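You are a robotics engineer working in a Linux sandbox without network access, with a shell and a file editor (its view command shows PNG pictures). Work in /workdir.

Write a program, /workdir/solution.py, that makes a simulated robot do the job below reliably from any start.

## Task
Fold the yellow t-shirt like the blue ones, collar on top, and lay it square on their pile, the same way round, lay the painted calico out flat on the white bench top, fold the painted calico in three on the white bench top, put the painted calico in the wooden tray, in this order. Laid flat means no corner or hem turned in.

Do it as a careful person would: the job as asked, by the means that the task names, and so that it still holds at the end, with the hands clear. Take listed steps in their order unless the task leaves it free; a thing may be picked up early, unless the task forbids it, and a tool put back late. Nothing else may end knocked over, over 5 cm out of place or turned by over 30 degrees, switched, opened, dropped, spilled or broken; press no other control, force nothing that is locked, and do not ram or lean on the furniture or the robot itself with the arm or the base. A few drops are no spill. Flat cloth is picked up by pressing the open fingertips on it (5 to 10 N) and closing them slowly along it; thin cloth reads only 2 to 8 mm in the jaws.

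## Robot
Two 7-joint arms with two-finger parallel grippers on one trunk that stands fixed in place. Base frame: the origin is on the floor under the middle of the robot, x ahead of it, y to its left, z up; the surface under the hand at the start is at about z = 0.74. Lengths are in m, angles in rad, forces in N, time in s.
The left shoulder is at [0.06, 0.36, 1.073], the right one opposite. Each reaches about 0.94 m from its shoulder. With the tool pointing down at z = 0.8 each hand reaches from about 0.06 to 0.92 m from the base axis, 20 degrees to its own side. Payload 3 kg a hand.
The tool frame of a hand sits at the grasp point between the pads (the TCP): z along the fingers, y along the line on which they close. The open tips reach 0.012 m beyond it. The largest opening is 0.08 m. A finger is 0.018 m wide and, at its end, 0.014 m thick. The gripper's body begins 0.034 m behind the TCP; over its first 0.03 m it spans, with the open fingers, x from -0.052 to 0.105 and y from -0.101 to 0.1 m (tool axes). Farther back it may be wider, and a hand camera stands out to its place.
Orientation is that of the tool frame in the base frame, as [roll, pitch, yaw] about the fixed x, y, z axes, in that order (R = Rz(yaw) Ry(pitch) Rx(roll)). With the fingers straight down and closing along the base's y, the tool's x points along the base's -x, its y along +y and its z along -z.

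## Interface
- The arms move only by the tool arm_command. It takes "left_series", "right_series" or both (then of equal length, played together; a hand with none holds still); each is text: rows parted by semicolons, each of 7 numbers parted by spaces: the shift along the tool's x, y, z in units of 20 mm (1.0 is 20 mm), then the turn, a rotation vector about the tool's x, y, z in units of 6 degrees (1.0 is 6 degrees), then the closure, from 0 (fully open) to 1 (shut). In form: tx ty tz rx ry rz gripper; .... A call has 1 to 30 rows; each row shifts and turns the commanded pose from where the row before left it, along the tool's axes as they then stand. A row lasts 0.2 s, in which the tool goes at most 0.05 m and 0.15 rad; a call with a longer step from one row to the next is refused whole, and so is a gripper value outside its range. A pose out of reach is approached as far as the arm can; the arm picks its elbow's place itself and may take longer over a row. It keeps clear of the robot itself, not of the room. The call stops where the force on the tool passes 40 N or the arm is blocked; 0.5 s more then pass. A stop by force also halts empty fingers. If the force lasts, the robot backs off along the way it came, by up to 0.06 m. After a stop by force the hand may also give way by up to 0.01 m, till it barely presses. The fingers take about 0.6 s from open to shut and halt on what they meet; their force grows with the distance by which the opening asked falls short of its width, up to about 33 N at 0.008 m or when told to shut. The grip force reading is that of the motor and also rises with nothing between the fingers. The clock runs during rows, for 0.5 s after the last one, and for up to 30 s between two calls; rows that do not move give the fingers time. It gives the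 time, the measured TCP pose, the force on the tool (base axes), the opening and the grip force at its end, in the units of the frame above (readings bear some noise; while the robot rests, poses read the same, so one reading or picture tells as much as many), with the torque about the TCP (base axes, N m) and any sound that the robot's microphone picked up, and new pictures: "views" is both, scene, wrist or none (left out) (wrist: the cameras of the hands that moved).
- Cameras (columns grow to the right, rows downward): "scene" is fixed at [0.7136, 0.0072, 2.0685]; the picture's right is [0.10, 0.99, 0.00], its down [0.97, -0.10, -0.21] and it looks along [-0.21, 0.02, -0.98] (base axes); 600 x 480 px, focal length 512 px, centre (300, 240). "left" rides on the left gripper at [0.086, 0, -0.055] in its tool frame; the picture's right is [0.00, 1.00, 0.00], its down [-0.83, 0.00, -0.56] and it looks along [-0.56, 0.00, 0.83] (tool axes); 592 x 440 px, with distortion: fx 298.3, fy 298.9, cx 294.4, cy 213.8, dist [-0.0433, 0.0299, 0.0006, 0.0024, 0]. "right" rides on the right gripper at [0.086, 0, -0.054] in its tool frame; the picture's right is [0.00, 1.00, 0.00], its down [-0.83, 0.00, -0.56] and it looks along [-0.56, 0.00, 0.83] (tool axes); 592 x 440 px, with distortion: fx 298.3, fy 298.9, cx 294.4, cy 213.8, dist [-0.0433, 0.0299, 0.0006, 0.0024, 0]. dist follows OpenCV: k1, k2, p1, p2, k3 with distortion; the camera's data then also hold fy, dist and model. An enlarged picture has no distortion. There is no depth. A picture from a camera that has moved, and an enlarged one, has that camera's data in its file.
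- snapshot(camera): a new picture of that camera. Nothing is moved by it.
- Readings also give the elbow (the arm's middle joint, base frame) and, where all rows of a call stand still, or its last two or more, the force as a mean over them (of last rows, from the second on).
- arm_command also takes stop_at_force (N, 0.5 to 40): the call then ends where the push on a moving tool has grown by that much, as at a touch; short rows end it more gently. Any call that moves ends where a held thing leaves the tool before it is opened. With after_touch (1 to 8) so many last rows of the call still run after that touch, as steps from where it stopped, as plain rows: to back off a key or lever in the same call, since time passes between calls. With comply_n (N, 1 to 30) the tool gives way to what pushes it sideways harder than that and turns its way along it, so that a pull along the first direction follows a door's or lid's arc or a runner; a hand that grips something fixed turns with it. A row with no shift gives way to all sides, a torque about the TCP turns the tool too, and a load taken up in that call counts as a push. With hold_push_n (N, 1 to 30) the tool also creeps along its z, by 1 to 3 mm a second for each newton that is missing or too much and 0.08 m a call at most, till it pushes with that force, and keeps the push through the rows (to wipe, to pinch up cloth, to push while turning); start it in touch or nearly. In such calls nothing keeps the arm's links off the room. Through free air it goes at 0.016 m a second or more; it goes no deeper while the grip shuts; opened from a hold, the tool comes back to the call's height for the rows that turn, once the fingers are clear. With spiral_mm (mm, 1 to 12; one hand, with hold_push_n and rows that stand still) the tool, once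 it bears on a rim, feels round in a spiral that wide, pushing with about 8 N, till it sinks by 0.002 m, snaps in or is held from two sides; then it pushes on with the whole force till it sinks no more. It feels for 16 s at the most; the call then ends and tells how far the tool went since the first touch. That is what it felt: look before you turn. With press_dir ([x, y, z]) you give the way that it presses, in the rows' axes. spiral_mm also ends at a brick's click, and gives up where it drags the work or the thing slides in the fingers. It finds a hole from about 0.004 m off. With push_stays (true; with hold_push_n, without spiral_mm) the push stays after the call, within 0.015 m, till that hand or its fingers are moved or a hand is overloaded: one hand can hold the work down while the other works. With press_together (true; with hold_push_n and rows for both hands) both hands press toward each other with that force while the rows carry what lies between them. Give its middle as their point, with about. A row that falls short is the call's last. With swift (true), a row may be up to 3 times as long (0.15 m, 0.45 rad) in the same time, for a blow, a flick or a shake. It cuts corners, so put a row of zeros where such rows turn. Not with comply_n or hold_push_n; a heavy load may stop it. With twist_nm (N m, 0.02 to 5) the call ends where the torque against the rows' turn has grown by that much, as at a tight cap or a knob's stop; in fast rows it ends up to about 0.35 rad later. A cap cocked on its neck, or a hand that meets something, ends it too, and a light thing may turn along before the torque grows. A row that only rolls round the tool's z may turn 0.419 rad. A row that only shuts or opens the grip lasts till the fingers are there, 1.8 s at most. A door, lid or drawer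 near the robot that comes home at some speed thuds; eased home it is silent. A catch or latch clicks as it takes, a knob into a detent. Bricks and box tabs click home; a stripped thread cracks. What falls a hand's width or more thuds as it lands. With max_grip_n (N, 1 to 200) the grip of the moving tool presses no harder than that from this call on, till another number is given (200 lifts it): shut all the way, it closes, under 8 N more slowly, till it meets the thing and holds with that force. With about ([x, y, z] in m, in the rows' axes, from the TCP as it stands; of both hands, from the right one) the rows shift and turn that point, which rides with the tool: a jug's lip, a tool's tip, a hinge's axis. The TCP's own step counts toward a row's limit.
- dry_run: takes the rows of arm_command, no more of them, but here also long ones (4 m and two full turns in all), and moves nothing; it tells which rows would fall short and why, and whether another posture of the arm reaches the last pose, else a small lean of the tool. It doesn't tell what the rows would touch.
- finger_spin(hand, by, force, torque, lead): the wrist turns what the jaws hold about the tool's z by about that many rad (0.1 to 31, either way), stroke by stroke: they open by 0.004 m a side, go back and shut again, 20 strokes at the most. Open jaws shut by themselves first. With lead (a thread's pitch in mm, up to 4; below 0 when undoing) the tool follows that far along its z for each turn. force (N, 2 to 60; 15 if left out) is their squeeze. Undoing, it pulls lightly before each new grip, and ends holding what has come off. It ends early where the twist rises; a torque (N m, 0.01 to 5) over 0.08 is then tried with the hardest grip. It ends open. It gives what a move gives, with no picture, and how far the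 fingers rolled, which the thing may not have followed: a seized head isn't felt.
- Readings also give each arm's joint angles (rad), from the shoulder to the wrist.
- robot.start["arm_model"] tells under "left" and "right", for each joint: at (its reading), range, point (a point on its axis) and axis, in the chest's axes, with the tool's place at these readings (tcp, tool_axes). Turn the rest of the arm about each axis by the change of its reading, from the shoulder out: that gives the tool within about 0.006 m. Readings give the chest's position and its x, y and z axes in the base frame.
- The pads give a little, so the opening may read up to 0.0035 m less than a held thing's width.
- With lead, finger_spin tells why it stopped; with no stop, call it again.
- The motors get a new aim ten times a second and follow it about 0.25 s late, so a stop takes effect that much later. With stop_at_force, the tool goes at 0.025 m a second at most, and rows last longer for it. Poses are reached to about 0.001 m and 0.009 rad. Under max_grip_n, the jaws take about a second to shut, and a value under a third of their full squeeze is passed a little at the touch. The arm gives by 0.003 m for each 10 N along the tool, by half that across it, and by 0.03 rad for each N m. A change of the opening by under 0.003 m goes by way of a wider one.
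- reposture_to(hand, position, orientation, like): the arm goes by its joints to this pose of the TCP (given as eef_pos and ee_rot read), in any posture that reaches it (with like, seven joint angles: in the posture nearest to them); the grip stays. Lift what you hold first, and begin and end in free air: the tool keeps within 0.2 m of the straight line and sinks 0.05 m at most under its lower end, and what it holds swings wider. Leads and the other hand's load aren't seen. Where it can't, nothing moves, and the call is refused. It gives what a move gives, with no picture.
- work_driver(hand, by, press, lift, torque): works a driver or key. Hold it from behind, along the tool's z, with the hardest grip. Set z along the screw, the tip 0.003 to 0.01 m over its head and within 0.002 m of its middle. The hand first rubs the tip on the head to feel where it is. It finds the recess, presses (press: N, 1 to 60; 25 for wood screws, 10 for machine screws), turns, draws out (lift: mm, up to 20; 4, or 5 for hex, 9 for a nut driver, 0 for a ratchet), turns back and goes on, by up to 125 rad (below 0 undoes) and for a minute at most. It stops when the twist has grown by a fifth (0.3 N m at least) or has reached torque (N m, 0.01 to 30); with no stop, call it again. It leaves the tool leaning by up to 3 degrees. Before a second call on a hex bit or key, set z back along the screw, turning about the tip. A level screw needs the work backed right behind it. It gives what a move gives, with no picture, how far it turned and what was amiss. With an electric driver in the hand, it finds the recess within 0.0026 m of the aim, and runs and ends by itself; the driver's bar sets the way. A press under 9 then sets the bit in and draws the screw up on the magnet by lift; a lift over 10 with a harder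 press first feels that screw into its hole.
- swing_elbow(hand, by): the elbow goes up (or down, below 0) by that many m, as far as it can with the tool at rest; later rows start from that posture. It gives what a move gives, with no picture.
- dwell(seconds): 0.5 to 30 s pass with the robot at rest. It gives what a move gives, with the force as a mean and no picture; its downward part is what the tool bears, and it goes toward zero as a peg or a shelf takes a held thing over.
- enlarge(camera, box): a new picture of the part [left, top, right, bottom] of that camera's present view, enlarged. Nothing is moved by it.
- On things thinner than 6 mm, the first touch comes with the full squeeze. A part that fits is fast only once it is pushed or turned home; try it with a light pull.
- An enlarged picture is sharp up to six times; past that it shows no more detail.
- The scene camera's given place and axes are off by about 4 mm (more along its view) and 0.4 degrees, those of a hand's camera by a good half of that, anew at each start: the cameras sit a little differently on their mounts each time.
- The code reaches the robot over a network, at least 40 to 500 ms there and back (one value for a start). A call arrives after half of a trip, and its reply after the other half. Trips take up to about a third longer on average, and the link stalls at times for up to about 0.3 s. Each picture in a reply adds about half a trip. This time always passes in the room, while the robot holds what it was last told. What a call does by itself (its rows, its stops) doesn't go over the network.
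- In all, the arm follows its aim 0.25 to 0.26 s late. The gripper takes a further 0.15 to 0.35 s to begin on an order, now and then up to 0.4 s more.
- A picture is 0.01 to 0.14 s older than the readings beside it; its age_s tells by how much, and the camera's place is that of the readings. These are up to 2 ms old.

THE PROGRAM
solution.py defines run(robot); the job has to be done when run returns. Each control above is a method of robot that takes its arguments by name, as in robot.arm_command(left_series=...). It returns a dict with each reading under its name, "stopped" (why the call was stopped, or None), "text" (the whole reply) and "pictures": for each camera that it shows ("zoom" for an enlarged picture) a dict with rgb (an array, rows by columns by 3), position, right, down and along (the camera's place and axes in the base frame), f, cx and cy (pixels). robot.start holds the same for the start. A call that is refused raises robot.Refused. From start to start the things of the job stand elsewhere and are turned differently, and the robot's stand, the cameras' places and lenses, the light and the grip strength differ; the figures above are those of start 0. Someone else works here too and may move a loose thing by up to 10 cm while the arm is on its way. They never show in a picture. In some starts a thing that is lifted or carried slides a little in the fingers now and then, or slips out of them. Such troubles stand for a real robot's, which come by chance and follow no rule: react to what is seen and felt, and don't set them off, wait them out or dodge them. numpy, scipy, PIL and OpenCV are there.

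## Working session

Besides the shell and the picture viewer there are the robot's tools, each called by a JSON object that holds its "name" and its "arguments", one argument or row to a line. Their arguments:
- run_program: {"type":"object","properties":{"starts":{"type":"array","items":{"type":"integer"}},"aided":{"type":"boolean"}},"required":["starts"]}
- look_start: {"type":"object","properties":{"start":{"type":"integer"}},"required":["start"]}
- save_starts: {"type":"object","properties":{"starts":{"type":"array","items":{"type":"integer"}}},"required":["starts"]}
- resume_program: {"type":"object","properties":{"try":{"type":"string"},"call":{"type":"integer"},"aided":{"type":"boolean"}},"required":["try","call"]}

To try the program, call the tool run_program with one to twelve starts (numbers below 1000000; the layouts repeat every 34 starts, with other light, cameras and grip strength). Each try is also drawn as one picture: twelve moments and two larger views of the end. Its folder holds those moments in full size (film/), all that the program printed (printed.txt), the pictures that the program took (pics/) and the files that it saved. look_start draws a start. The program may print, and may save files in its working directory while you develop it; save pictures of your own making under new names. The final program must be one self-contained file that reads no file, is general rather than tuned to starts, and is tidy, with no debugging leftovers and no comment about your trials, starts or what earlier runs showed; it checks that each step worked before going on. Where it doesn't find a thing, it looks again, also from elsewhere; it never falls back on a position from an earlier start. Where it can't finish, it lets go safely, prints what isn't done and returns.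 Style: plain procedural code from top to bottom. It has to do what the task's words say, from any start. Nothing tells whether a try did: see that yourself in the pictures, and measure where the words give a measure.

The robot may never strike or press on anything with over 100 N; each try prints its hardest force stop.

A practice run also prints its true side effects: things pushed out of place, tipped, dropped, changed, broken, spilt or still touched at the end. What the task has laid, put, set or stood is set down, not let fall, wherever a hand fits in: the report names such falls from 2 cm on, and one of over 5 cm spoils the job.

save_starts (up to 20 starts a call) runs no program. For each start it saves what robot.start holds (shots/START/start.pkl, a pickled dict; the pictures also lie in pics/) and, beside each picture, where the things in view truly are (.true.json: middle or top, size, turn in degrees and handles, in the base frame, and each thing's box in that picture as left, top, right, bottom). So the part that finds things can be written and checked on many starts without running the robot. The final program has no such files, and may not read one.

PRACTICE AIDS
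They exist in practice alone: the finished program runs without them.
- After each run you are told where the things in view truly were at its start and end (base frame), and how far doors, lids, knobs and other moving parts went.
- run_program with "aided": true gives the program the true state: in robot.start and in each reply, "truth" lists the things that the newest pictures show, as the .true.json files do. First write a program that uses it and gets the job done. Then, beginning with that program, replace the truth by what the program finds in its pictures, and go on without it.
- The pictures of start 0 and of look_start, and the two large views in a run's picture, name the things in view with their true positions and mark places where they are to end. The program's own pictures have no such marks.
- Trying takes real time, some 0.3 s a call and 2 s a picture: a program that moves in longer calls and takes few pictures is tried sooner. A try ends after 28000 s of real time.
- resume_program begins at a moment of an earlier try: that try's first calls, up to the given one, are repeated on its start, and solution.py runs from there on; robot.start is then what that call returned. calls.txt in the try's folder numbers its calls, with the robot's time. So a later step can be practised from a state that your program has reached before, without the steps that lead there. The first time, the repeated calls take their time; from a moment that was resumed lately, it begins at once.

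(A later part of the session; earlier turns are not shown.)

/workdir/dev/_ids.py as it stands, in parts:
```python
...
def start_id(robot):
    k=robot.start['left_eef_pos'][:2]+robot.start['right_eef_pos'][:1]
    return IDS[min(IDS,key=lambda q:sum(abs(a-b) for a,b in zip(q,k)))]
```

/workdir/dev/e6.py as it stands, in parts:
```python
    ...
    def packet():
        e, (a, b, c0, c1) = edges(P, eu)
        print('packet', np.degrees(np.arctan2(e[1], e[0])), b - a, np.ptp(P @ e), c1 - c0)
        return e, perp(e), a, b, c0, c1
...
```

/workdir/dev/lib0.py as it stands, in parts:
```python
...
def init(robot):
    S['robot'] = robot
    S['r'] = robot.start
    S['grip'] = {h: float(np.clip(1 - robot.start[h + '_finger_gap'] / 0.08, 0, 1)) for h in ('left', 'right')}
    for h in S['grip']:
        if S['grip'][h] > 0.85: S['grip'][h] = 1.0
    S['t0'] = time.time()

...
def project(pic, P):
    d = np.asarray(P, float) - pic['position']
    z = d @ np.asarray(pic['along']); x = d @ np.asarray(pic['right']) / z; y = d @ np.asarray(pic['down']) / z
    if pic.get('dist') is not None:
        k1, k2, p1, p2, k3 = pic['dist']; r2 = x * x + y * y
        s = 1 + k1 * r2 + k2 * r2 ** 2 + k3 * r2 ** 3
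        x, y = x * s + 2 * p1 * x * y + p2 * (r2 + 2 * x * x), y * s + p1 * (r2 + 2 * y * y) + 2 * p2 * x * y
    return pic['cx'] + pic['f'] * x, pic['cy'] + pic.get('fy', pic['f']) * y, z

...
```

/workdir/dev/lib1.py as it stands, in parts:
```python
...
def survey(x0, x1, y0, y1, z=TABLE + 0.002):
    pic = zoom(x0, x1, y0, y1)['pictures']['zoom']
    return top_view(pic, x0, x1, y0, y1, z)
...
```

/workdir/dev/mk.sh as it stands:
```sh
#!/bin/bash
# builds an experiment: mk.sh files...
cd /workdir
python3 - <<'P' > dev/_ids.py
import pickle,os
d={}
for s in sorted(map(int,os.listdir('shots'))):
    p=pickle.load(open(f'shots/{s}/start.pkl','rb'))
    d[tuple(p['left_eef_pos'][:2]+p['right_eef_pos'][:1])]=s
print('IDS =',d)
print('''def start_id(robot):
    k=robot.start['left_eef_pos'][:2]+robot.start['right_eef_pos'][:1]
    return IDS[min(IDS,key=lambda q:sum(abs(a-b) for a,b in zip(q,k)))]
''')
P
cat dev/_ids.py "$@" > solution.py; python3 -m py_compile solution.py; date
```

View /workdir/pics/a.png

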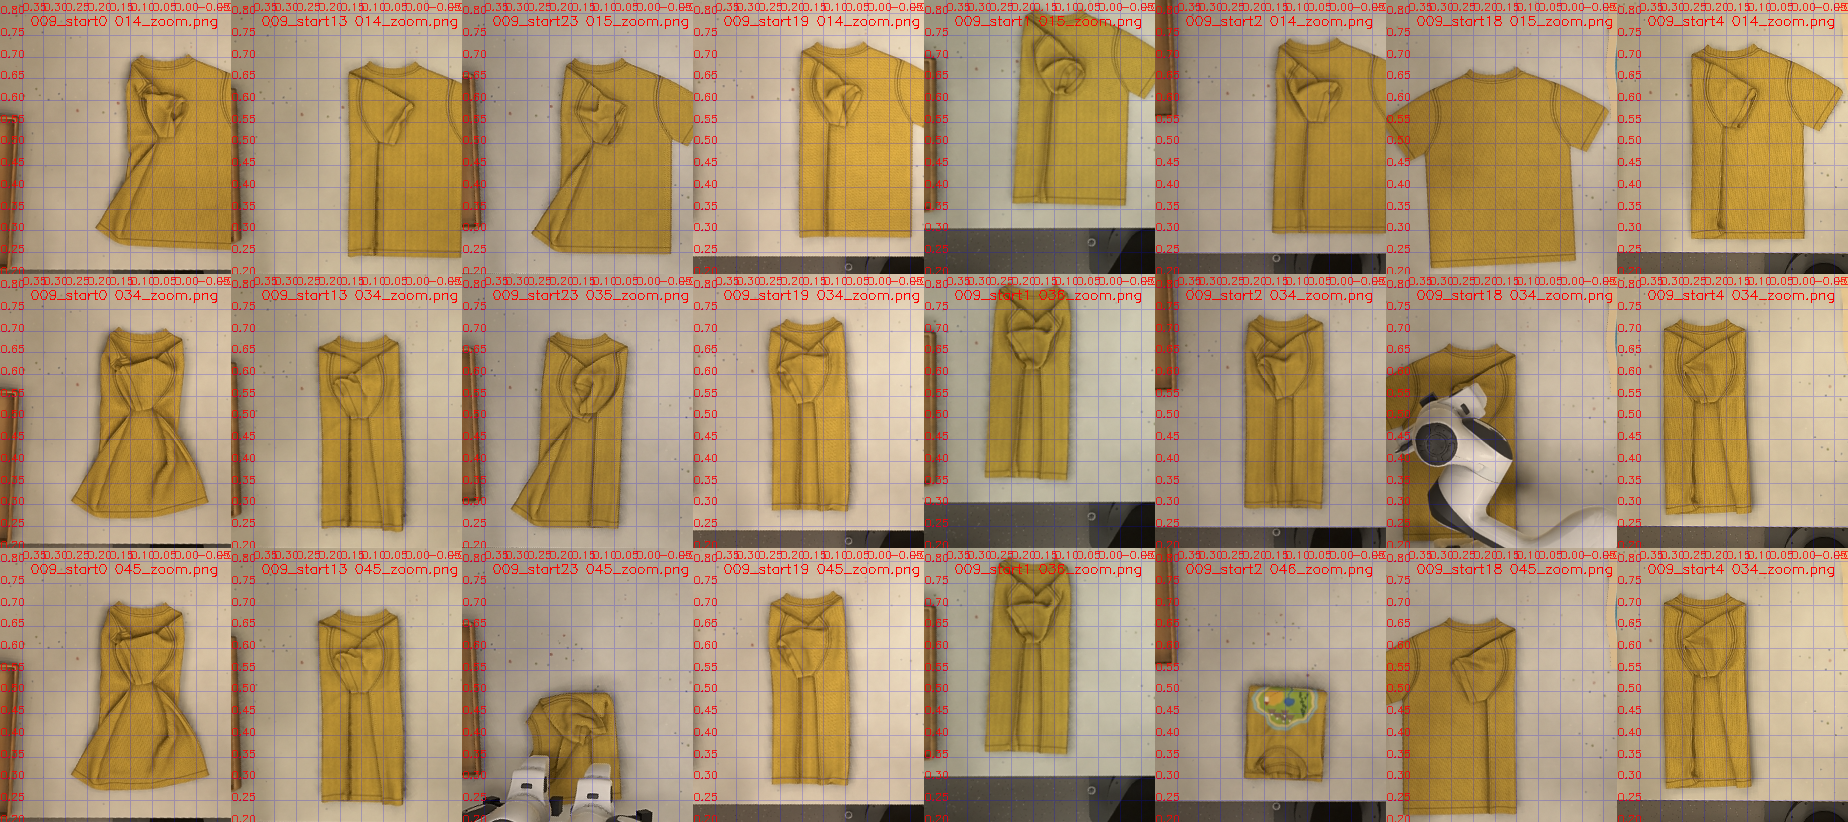

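```bash
cd /workdir
cat > dev/core.py <<'E'
import time
import builtins
import numpy as np
import cv2
from scipy.ndimage import distance_transform_edt, map_coordinates
from scipy.optimize import least_squares
from scipy.spatial.transform import Rotation

TABLE = 0.74
TOUCH = TABLE + 0.0145
HANDS = ('left', 'right')
SIDE = {'left': 1, 'right': -1}
SHOULDER = {h: np.array([0.06, 0.36 * SIDE[h]]) for h in HANDS}
PARK = {h: np.array([0.35, 0.56 * SIDE[h], 1.25]) for h in HANDS}
READY = {h: np.array([0.45, 0.30 * SIDE[h], 0.95]) for h in HANDS}
UP = np.array([0.0, 0.0, 1.0])
S = {}

def print(*a):
    with open('log.txt', 'a') as f: builtins.print(*a, file=f)

def log(tag=''):
    r = S['now']
    print(f"[{tag}] t={r['clock']:.0f}/{time.time()-S['t0']:.0f} n={S['n']}", *[f"| {h[0]} {' '.join('%.3f' % x for x in r[h+'_eef_pos'][:2])} {r[h+'_eef_pos'][2]:.4f} Fz {r[h+'_wrist_force'][2]} gap {r[h+'_finger_gap']*1000:.1f} gf {r[h+'_grip_force']:.0f}" for h in HANDS if r[h+'_eef_pos'][2] < 1.2])

def init(robot):
    S.update(robot=robot, now=robot.start, warp=np.eye(2, 3), t0=time.time(), n=0)
    S['grip'] = {h: float(np.clip(1 - robot.start[h + '_finger_gap'] / 0.08, 0, 1)) for h in HANDS}
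    S['scene'] = robot.start.get('pictures', {}).get('scene') or robot.snapshot(camera='scene')['pictures']['scene']

def truth(name):
    return [t for t in S['robot'].start['truth'] if t['name'] == name]

def unit(a): return np.array([np.cos(a), np.sin(a)])
def perp(e): return np.array([-e[1], e[0]])
def angle(e): return np.arctan2(e[1], e[0])
def xyz(p, z): return np.array([p[0], p[1], z], float)
def reach(h, p): return np.linalg.norm(np.asarray(p)[:2] - SHOULDER[h])

def tool(yaw=0.0, lean=(0, 0)):
    tip = Rotation.from_rotvec(np.radians([lean[1], -lean[0], 0.0]))
    return (tip * Rotation.from_euler('z', yaw, degrees=True)).as_matrix() @ np.diag([-1.0, 1.0, -1.0])

def pose(h):
    return np.array(S['now'][h + '_eef_pos'], float), Rotation.from_euler('xyz', S['now'][h + '_ee_rot']).as_matrix()

def gap(h): return S['now'][h + '_finger_gap']
def closure(w): return float(np.clip(1 - w / 0.08, 0, 1))

def state(h):
    """[x, y, z, yaw, lean x, lean y, closure]"""
    p, R = pose(h)
    z = R[:, 2]
    lean = np.degrees(np.arccos(np.clip(-z[2], -1, 1))) * z[:2] / max(np.linalg.norm(z[:2]), 1e-9)
    flat = tool(0, lean).T @ R
    yaw = -np.degrees(np.arctan2(flat[1, 0], flat[0, 0]))
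    q = S['now'][h + '_joint angles']
    guess = SIDE[h] * np.degrees(q[6] - q[0] - q[2])
    return np.r_[p, yaw + 360 * np.round((guess - yaw) / 360), lean, S['grip'][h]]

def spot(p, z, yaw=0.0, grip=1.0, lean=(0, 0)):
    return np.r_[p[0], p[1], z, yaw, lean, grip]

def send(paths, **options):
    """Plays one state per row; rows that are too long are split."""
    full = {h: np.vstack([state(h), paths[h]]) for h in paths}
    need = np.max([np.maximum(np.linalg.norm(np.diff(a[:, :3], axis=0), axis=1) / 0.047,
                              np.linalg.norm(np.diff(a[:, 3:6], axis=0), axis=1) / 8.0) for a in full.values()], axis=0)
    t = np.concatenate([[0]] + [i + np.arange(1, n + 1) / n for i, n in enumerate(np.maximum(np.ceil(need), 1).astype(int))])
    full = {h: np.column_stack([np.interp(t, np.arange(len(a)), c) for c in a.T]) for h, a in full.items()}
    views = options.pop('views', None)
    for i in range(0, len(t) - 1, 30):
        args = dict(options)
        for h, a in full.items():
            part = a[i:i + 31]
            R = [tool(s[3], s[4:6]) for s in part]
            rows = [np.r_[R[k].T @ (part[k + 1, :3] - part[k, :3]) / 0.02, np.degrees(Rotation.from_matrix(R[k].T @ R[k + 1]).as_rotvec()) / 6, np.clip(part[k + 1, 6], 0, 1)] for k in range(len(part) - 1)]
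            args[h + '_series'] = '; '.join(' '.join(f'{x:.4f}' for x in row) for row in rows)
            S['grip'][h] = rows[-1][6]
        if views and i + 31 >= len(t): args['views'] = views
        S['now'] = S['robot'].arm_command(**args); S['n'] += 1
        for l in S['now']['text'].split('\n'):
            if 'reach' in l: print('REACH', l[:5], l[l.find('(row'):][:110])
        if S['now']['stopped']:
            print('STOP', S['now']['stopped'][:130])
            return False
    return True

def route(h, a, b, n):
    """n states from a to b; the way bends round the arm's own shoulder."""
    out = a + np.arange(1, n + 1)[:, None] / n * (b - a)
    d = out[:, :2] - SHOULDER[h]
    r = np.linalg.norm(d, axis=1, keepdims=True)
    least = np.minimum(0.34, np.linspace(reach(h, a), reach(h, b), n + 1)[1:, None])
    out[:, :2] = SHOULDER[h] + d * np.maximum(r, least) / r
    return out

def move(ways, step=0.045, settle=0, **options):
    at = {h: state(h) for h in ways}
    paths = {h: [] for h in ways}
    for k in range(len(next(iter(ways.values())))):
        n = int(np.ceil(max(max(np.linalg.norm((ways[h][k] - at[h])[:3]) / step, np.linalg.norm((ways[h][k] - at[h])[3:6]) / 7.5, 0.1) for h in ways)))
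        for h in ways:
            paths[h] += list(route(h, at[h], ways[h][k], n))
            at[h] = ways[h][k]
    return send({h: np.array(p + [p[-1]] * settle) for h, p in paths.items()}, **options)

def staged(goals):
    """The goals, raised a little, and with two close hands drawn apart."""
    out = {h: s.copy() for h, s in goals.items()}
    for h in out:
        out[h][2] = max(out[h][2], 0.88)
    if len(out) == 2:
        d = goals['left'][:2] - goals['right'][:2]
        extra = max(0, 0.33 - np.linalg.norm(d)) / 2
        for h in out:
            out[h][:2] += SIDE[h] * extra * d / np.linalg.norm(d)
    for h, s in out.items():
        r = reach(h, s)
        s[:2] = SHOULDER[h] + (s[:2] - SHOULDER[h]) * np.clip(r, 0.32, 0.78) / r
    return out

def approach(goals, **options):
    mid = staged(goals)
    ways = {}
    for h, s in goals.items():
        first = np.r_[READY[h], s[3] * 0.7, 0, 0, s[6]] if pose(h)[0][2] > 1.12 else mid[h]
        ways[h] = [first, mid[h], s]
    return move(ways, settle=2, **options)

def park():
    busy = {h: state(h) for h in HANDS if np.linalg.norm(pose(h)[0] - PARK[h]) > 0.03}
    if busy:
        mid = staged(busy)
        move({h: [np.r_[s[:2], max(s[2], 0.82), s[3:]], mid[h], np.r_[READY[h], s[3] * 0.7, 0, 0, s[6]], np.r_[PARK[h], 0, 0, 0, s[6]]] for h, s in busy.items()})
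    for h in HANDS:
        q = S['now'][h + '_joint angles']
        if abs(q[2]) > 0.6 or np.linalg.norm(pose(h)[0] - PARK[h]) > 0.03: print('POSTURE', h, q, pose(h)[0])

def yaw_along(n, near):
    y = np.degrees(angle(n)) - 90
    return y + 180 * np.round((near - y) / 180)

# ---------------------------------------------------------------- seeing
def project(pic, P):
    d = np.asarray(P, float) - np.asarray(pic['position'])
    z = d @ np.asarray(pic['along'])
    x, y = (d @ np.asarray(pic[k]) / np.maximum(z, 1e-3) for k in ('right', 'down'))
    if pic.get('dist') is not None:
        x, y = np.clip(x, -2, 2), np.clip(y, -2, 2)
        k1, k2, p1, p2, k3 = pic['dist']
        r2 = x * x + y * y
        s = 1 + r2 * (k1 + r2 * (k2 + r2 * k3))
        x, y = x * s + 2 * p1 * x * y + p2 * (r2 + 2 * x * x), y * s + p1 * (r2 + 2 * y * y) + 2 * p2 * x * y
    return pic['cx'] + pic['f'] * x, pic['cy'] + pic.get('fy', pic['f']) * y, z

def sample(pic, xy, z):
    on_hand = pic.get('dist') is not None
    q = xy if on_hand else xy @ S['warp'][:, :2].T + S['warp'][:, 2]
    u, v, d = project(pic, np.dstack([q, np.full(xy.shape[:2], z)]))
    H, W = pic['rgb'].shape[:2]
    ok = (d > 0.02) & (u > 1) & (u < W - 1) & (v > 1) & (v < (0.62 * H if on_hand else H - 1))
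    rgb = cv2.remap(np.ascontiguousarray(pic['rgb']), (u - 0.5).astype('f4'), (v - 0.5).astype('f4'), cv2.INTER_LINEAR, borderMode=cv2.BORDER_REPLICATE)
    l = np.log(cv2.GaussianBlur(rgb.astype('f4'), (0, 0), 1.0) + 6)
    return {'rgb': rgb, 'ok': ok, 'xy': xy, 'rg': l[..., 0] - l[..., 1], 'gb': l[..., 1] - l[..., 2], 'g': l[..., 1]}

def top_view(pic, box, z=TABLE + 0.002):
    return sample(pic, np.dstack(np.meshgrid(np.arange(box[0], box[1], 0.001), np.arange(box[2], box[3], 0.001), indexing='ij')), z)

def enlarged(box):
    u, v, _ = project(S['scene'], [[x, y, TABLE] for x in box[:2] for y in box[2:]])
    H, W = S['scene']['rgb'].shape[:2]
    S['n'] += 1
    return S['robot'].enlarge(camera='scene', box=[int(max(0, u.min())), int(max(0, v.min())), int(min(W, u.max())), int(min(H, v.max()))])['pictures']['zoom']

def survey(box, z=TABLE + 0.002):
    park()
    return top_view(enlarged(box), box, z)

def blob(mask, opening=5):
    m = cv2.morphologyEx(mask.astype('u1'), cv2.MORPH_OPEN, np.ones((opening, opening)))
    outlines, _ = cv2.findContours(m, cv2.RETR_EXTERNAL, cv2.CHAIN_APPROX_NONE)
    out = np.zeros_like(m)
    if outlines:
        cv2.drawContours(out, [max(outlines, key=cv2.contourArea)], -1, 1, -1)
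    return out > 0

def is_yellow(view):
    return view['ok'] & (view['gb'] > 0.60) & (view['rg'] > 0.08) & (view['rg'] < 0.42 * view['gb'])

def yellow(view): return blob(is_yellow(view), 7)

def rim(mask, view, margin=4):
    edge = mask & ~cv2.erode(mask.astype('u1'), np.ones((3, 3))).astype(bool)
    return view['xy'][edge & (cv2.erode(view['ok'].astype('u1'), np.ones((2 * margin + 1,) * 2), borderValue=0) > 0)]

def calibrate(scene_pic, hand_pics, box):
    S['warp'] = np.eye(2, 3)
    sv = top_view(scene_pic, box)
    m = yellow(sv)
    field = np.where(m, 1 - distance_transform_edt(m), distance_transform_edt(~m))
    mid = sv['xy'][m].mean(0)
    pts = np.vstack([rim(yellow(v), v)[::3] for v in (top_view(p, box) for p in hand_pics)])
    def warp_of(p):
        A = np.array([[1 + p[2], -p[3]], [p[3], 1 + p[2]]])
        return np.c_[A, mid - A @ mid + p[:2]]
    def miss(p):
        w = warp_of(p)
        d = map_coordinates(field, ((pts @ w[:, :2].T + w[:, 2] - [box[0], box[2]]) * 1000).T, order=1, mode='nearest') - p[4]
        return np.r_[np.sign(d) * np.sqrt(np.log1p((d / 3) ** 2) * 60 / len(d)), p[2] / 0.003, p[3] / 0.005, p[4]]
    S['warp'] = warp_of(least_squares(miss, np.zeros(5), x_scale=[0.001, 0.001, 0.003, 0.003, 1]).x)

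def edges(P, eu, lo=0.15, hi=0.85):
    for _ in range(3):
        uv = np.c_[P @ eu, P @ perp(eu)]
        out, slopes, weights = [], [], []
        for k in (0, 1):
            a, b = uv[:, k], uv[:, 1 - k]
            b0, b1 = np.percentile(b, [0.5, 99.5])
            t = b0 + np.linspace(lo, hi, 21) * (b1 - b0)
            cuts = [a[np.abs(b - x) < 0.002] for x in t]
            t = np.array([x for x, c in zip(t, cuts) if len(c)])
            for pick in (np.min, np.max):
                e = np.array([pick(c) for c in cuts if len(c)])
                i, j = np.triu_indices(len(t), 3)
                slopes.append(np.median((e[j] - e[i]) / (t[j] - t[i])) * (1 if k else -1))
                weights.append(np.ptp(t) ** 2 / (0.001 + np.std(e - np.polyval(np.polyfit(t, e, 1), t))) ** 2)
                out.append(np.median(e))
        used, eu = eu, unit(angle(eu) + np.average(slopes, weights=weights))
    return used, out

def edge_shift(pic, p, n, z, test, span=0.03):
    """How far along n from p the cloth's edge lies in a hand picture; None if not seen."""
    a, b = np.arange(-span - 0.012, span + 0.006, 0.001), np.arange(-0.009, 0.0095, 0.001)
    view = sample(pic, p + a[:, None, None] * n + b[None, :, None] * perp(n), z)
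    if view['ok'].mean() < 0.9: return None
    on = test(view).mean(1)
    score = [on[i - 12:i].mean() - on[i:i + 6].mean() for i in range(12, len(a) - 5)]
    i = int(np.argmax(score))
    return a[i + 12] - 0.0005 if score[i] > 0.6 else None

# ---------------------------------------------------------------- handling
def pinch(at, bite=0.028, margin=0.010, thick=0.0, force=7, rows=2, carry=0.0, tilt=0, test=is_yellow, views=None):
    """at: hand -> (edge point, outward normal, yaw hint)."""
    w = bite + margin
    goals = {h: spot(p + n * (margin - w / 2), TOUCH + thick + 0.05, yaw_along(n, y), closure(w), -tilt * n) for h, (p, n, y) in at.items()}
    approach(goals, views='wrist')
    for h, (p, n, y) in at.items():
        d = edge_shift(S['now']['pictures'][h], p, n, TABLE + 0.002 + thick / 3, test) if test else None
        print('edge shift', h, d if d is None else round(d, 4))
        goals[h][:2] += (d or 0) * n
    move({h: [s - np.r_[0, 0, 0.035, 0, 0, 0, 0], s - np.r_[0, 0, 0.047, 0, 0, 0, 0]] for h, s in goals.items()}, step=0.02)
    paths = {}
    for h, (p, n, y) in at.items():
        s = state(h)
        shut = s.copy(); shut[6] = 1; shut[:2] -= carry * n * (w / 2 - 0.002)
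        paths[h] = np.array([s] * (7 + int(thick / 0.003)) + [s + (shut - s) * k / rows for k in range(1, rows + 1)] + ([shut] if carry else []))
    send(paths, hold_push_n=force, **({'views': views} if views else {})); log('pinched')
    return all(gap(h) > 0.0008 for h in at)

def let_go(ahead, opening=0.03, sweep=0.025):
    paths = {}
    for h, n in ahead.items():
        s = state(h); s[6] = closure(opening)
        paths[h] = np.array([s + np.r_[n * sweep * a, b, 0, 0, 0, 0] for a, b in ((0, 0.0005), (0, 0.001), (0, 0.0015), (0, 0.002), (0.33, 0.003), (0.66, 0.004), (1, 0.008), (1.2, 0.025), (1.2, 0.06))])
    send(paths)

def sure_pinch(at, **kw):
    for k in range(3):
        if pinch(at, **kw): return True
        let_go({h: at[h][1] for h in at}, sweep=0.0)
        kw.update(carry=0, rows=2, margin=0.0, bite=0.032, force=9)
    return False

def slide(at, motion, n, force=4, thick=0.004, opening=0.06):
    goals = {h: spot(p, TOUCH + thick + 0.04, y, closure(opening)) for h, (p, y) in at.items()}
    approach(goals)
    move({h: [s - np.r_[0, 0, 0.038, 0, 0, 0, 0]] for h, s in goals.items()}, step=0.02)
    paths = {}
    for h in at:
        s = state(h)
        paths[h] = np.array([s] * (6 + int(thick / 0.003)) + [np.r_[q, s[2], y, s[4:]] for q, y in (motion(*at[h], k / n) for k in range(1, n + 1))])
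    send(paths, hold_push_n=force); log('slid')
E
cat > dev/e7.py <<'E'
SYM = dict(bite=0.028, margin=0.010, rows=2)
ON = dict(bite=0.032, margin=-0.004, rows=2)
CAR = dict(bite=0.028, margin=0.010, rows=5, carry=1.0)
CON = dict(bite=0.030, margin=-0.002, rows=5, carry=1.0)
ONE = dict(bite=0.024, margin=0.008, rows=1)
VARS = {
 0: (SYM, 'H2', 'F1'), 13: (ON, 'H1', 'F1'), 34: (CAR, 'C2', 'spin'), 19: (CON, 'H2', 'Z'), 24: (ONE, 'C1', 'spin'),
 2: (CAR, 'H2', 'F1t'), 36: (CON, 'C2', 'Z'), 70: (ONE, 'H2', 'F2'), 14: (SYM, 'C2', 'Zt'), 26: (ON, 'C2', 'spint')}
def run(robot):
    init(robot)
    PP, half, tr = VARS[start_id(robot)]
    print('variant', PP, half, tr)
    pile = max(truth('folded blue t-shirt'), key=lambda t: t['centre'][2])
    pc = np.array(pile['centre'][:2]); pu = unit(np.radians(pile['yaw'] + 90)); pv = perp(pu)
    move({h: [spot((0.45, 0.22 * SIDE[h]), 1.08, 0, 0)] for h in HANDS}, settle=2, views='wrist')
    hp = [S['now']['pictures'][h] for h in HANDS]
    park()
    box = (0.19, 0.88, -0.28, 0.45)
    pic = enlarged(box); calibrate(pic, hp, box)
    v = top_view(pic, box); P = v['xy'][yellow(v)]
    f = 0.092; H = 0.55
    def look():
        v = survey(box); return v['xy'][yellow(v)]
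    eu = np.array([1.0, 0])
    for s in (1, -1):
        u = P @ eu
        eu, (u0, _, v0, v1) = edges(P[u < u.min() + 0.22], eu); ev = perp(eu)
        c = v0 + 0.1665
        print('frame', np.round([np.degrees(angle(eu)), u0, v0, v1, v1 - c], 3))
        W = lambda a, b: (u0 + a) * eu + (c + b) * ev
        hem, slv = ('right', 'left') if s == 1 else ('left', 'right')
        ns = -0.53 * eu + 0.85 * s * ev
        B = np.array([0.337, 0.26]) + 0.022 * np.array([-0.85, -0.53])
        at = {hem: (W(0.022, s * 0.1665), s * ev, 0), slv: (W(B[0], s * B[1]), ns, 0)}
        sure_pinch(at, views='wrist', **PP)
        paths, ahead = {}, {}
        drag = (1 - PP.get('carry', 0)) * 0.016
        for h in at:
            p = pose(h)[0]; d = s * (p[:2] @ ev - c) - f - drag; n = at[h][1]; n2 = n - 2 * (n @ ev) * ev
            y0, y1 = yaw_along(n, 0), yaw_along(n2, 0); ahead[h] = n2
            paths[h] = np.array([spot(p[:2] - s * ev * (d - 0.003) * (1 - np.cos(t)), 0.756 + 0.007 * t / np.pi + H * d * np.sin(t), y0 + (y1 - y0) * (1 - np.cos(t)) / 2) for t in np.linspace(0, np.pi, 15)[1:]])
        send(paths); log('folded')
        let_go(ahead)
        P = look()
        if s == 1:
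            dv = 0.06 * ev + max(0, 0.31 - u0) * eu
            slide({'right': (W(0.09, 0.03), 0), 'left': (W(0.37, -0.08), 0)}, lambda p, y, t: (p + t * dv, y), 6)
            P = look()
    def measure(name):
        e, (a, b, c0, c1) = edges(P, eu)
        print(name, np.round([np.degrees(angle(e)), b - a, np.ptp(P @ e), c1 - c0, np.ptp(P @ perp(e))], 3))
        return e, perp(e), a, b, c0, c1
    eu, ev, u0, u1, v0, v1 = measure('strip'); c = (v0 + v1) / 2
    W = lambda a, b: a * eu + (c + b) * ev
    if W(u0, 0)[1] > 0.09:
        dv = np.array([0, 0.04 - W(u0, 0)[1]])
        slide({'left': (W(u0 + 0.08, 0), 0), 'right': (W(u0 + 0.36, 0), 0)}, lambda p, y, t: (p + t * dv, y), 6, thick=0.008)
        P = look(); eu, ev, u0, u1, v0, v1 = measure('strip'); c = (v0 + v1) / 2
    u1 = (P @ eu).max()
    sg = -1 if half[0] == 'H' else 1
    e = u0 if sg < 0 else u1 - 0.014
    if half[1] == '2': at = {'left': (W(e, 0.07), sg * eu, -90), 'right': (W(e, -0.07), sg * eu, 90)}
    else: at = {'right': (W(e, 0), sg * eu, 90)}
    sure_pinch(at, thick=0.004, views='wrist', **PP)
    mid = (u1 - 0.226 if sg < 0 else u0 + 0.222) + sg * drag
    paths = {}
    for h in at:
        s0 = state(h); p = s0[:3]; d = abs(p[:2] @ eu - mid)
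        paths[h] = np.array([spot(p[:2] - sg * eu * (d - 0.004) * (1 - np.cos(t)), 0.757 + 0.014 * t / np.pi + 0.6 * d * np.sin(t), s0[3]) for t in np.linspace(0, np.pi, 19)[1:]])
    send(paths); log('halved')
    let_go({h: -sg * eu for h in at})
    P = look()
    eu, ev, u0, u1, v0, v1 = measure('packet')
    if tr.startswith('spin'):
        ctr = (u0 + u1) / 2 * eu + (v0 + v1) / 2 * ev
        goal = np.array([0.48, 0.0])
        slide({'right': (ctr, -45)}, lambda p, y, t: (p + t * (goal - ctr), y + 180 * t), 24, thick=0.016, opening=0.08)
        P = look(); eu, ev, u0, u1, v0, v1 = measure('packet')
    c = (v0 + v1) / 2
    top = 0.782 + 0.014
    def drape(hs, offs, n, length, yaws, lean=(0, 0)):
        hang = length - 0.028
        def at(h, a, z, l): return spot(pc + n * a + offs[h], z, yaws[h], 1.0, np.array(lean) * l)
        move({h: [at(h, -length / 2 - 0.01, top + hang + 0.035, 1)] for h in hs}, step=0.03, views='scene'); log('over')
        send({h: np.array([at(h, -length / 2 - 0.01 + (hang + 0.01) * t, top + 0.008 + hang * (1 - t ** 1.4), 1 - t) for t in np.linspace(0, 1, 16)]) for h in hs}); log('draped')
        let_go({h: n for h in hs})
    def lift(hs, n, length):
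        paths = {}
        for h in hs:
            s0 = state(h)
            paths[h] = np.array([spot(s0[:2] - n * length * 0.7 * t, s0[2] + (length + 0.05) * t, s0[3]) for t in np.linspace(0, 1, 13)[1:]])
        send(paths); log('lifted')
    Q = dict(PP, bite=PP['bite'] + 0.008, thick=0.016, tilt=8 if tr.endswith('t') else 0, views='wrist')
    wd = v1 - v0
    if tr.startswith('F1'):
        sure_pinch({'right': (W((u0 + u1) / 2, wd / 2), ev, 0)}, **Q)
        lift(['right'], ev, wd)
        drape(['right'], {'right': 0}, -pv, wd, {'right': yaw_along(pv, 0)})
    elif tr == 'F2':
        sure_pinch({'right': (W(u0 + 0.04, wd / 2), ev, 0)}, **Q)
        lift(['right'], ev, wd)
        drape(['right'], {'right': -0.07 * pu}, -pv, wd, {'right': yaw_along(pv, 0)})
    elif tr.startswith('Z'):
        sure_pinch({'right': (W(u0, 0), -eu, -90) if sg < 0 else (W(u1, 0), eu, -90)}, **Q)
        lift(['right'], sg * eu, 0.225)
        move({'right': [spot([0.52, -0.1], pose('right')[0][2], 0)]}, step=0.03)
        drape(['right'], {'right': 0}, -pu, 0.225, {'right': yaw_along(pu, 90)})
    else:
        sure_pinch({'right': (W((u0 + u1) / 2, -wd / 2), -ev, 0)}, **Q)
        lift(['right'], -ev, wd)
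        drape(['right'], {'right': 0}, -pv, wd, {'right': yaw_along(pv, 0)})
    park(); enlarged((pc[0] - 0.2, pc[0] + 0.2, pc[1] - 0.2, pc[1] + 0.2)); log('end')
E
dev/mk.sh dev/core.py dev/e7.py
python3 - <<'E'
# offline check of state()/tool() round trip
import sys; sys.path.insert(0,'/workdir/dev')
import core,numpy as np
from scipy.spatial.transform import Rotation
for yaw,lean in ((30,(5,-8)),(-100,(0,0)),(170,(-12,3))):
    core.S.update(now={'right_eef_pos':[0,0,0],'right_ee_rot':Rotation.from_matrix(core.tool(yaw,lean)).as_euler('xyz'),'right_joint angles':[0.1,0,0,0,0,0,0.1-np.radians(yaw)]},grip={'right':0})
    print(core.state('right').round(2), core.tool(yaw,lean)[:,2].round(2))
E
```

```text
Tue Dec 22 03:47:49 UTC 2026
[ 0.  0.  0. 30.  5. -8.  0.] [ 0.09 -0.14 -0.99]
[   0.    0.    0. -100.    0.   -0.    0.] [ 0.  0. -1.]
[  0.   0.   0. 170. -12.   3.   0.] [-0.21  0.05 -0.98]
```

```bash
cd /workdir && ls && ls dev runs | head -120
```

```text
__pycache__
dev
pics
runs
shots
solution.py
start0
tt.py
dev:
_ids.py
core.py
e1.py
e2.py
e3.py
e4.py
e5.py
e6.py
e7.py
lib0.py
lib1.py
mk.sh
mont.py
rect.py
t1.py
vis.py

runs:
002_start1
004_start0
005_start0
006_start0
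006_start13
006_start19
006_start23
007_start1
007_start16
007_start18
007_start2
007_start20
007_start26
007_start28
007_start33
007_start4
007_start5
007_start7
007_start8
008_start19
009_start0
009_start1
009_start13
009_start18
009_start19
009_start2
009_start23
009_start4
```

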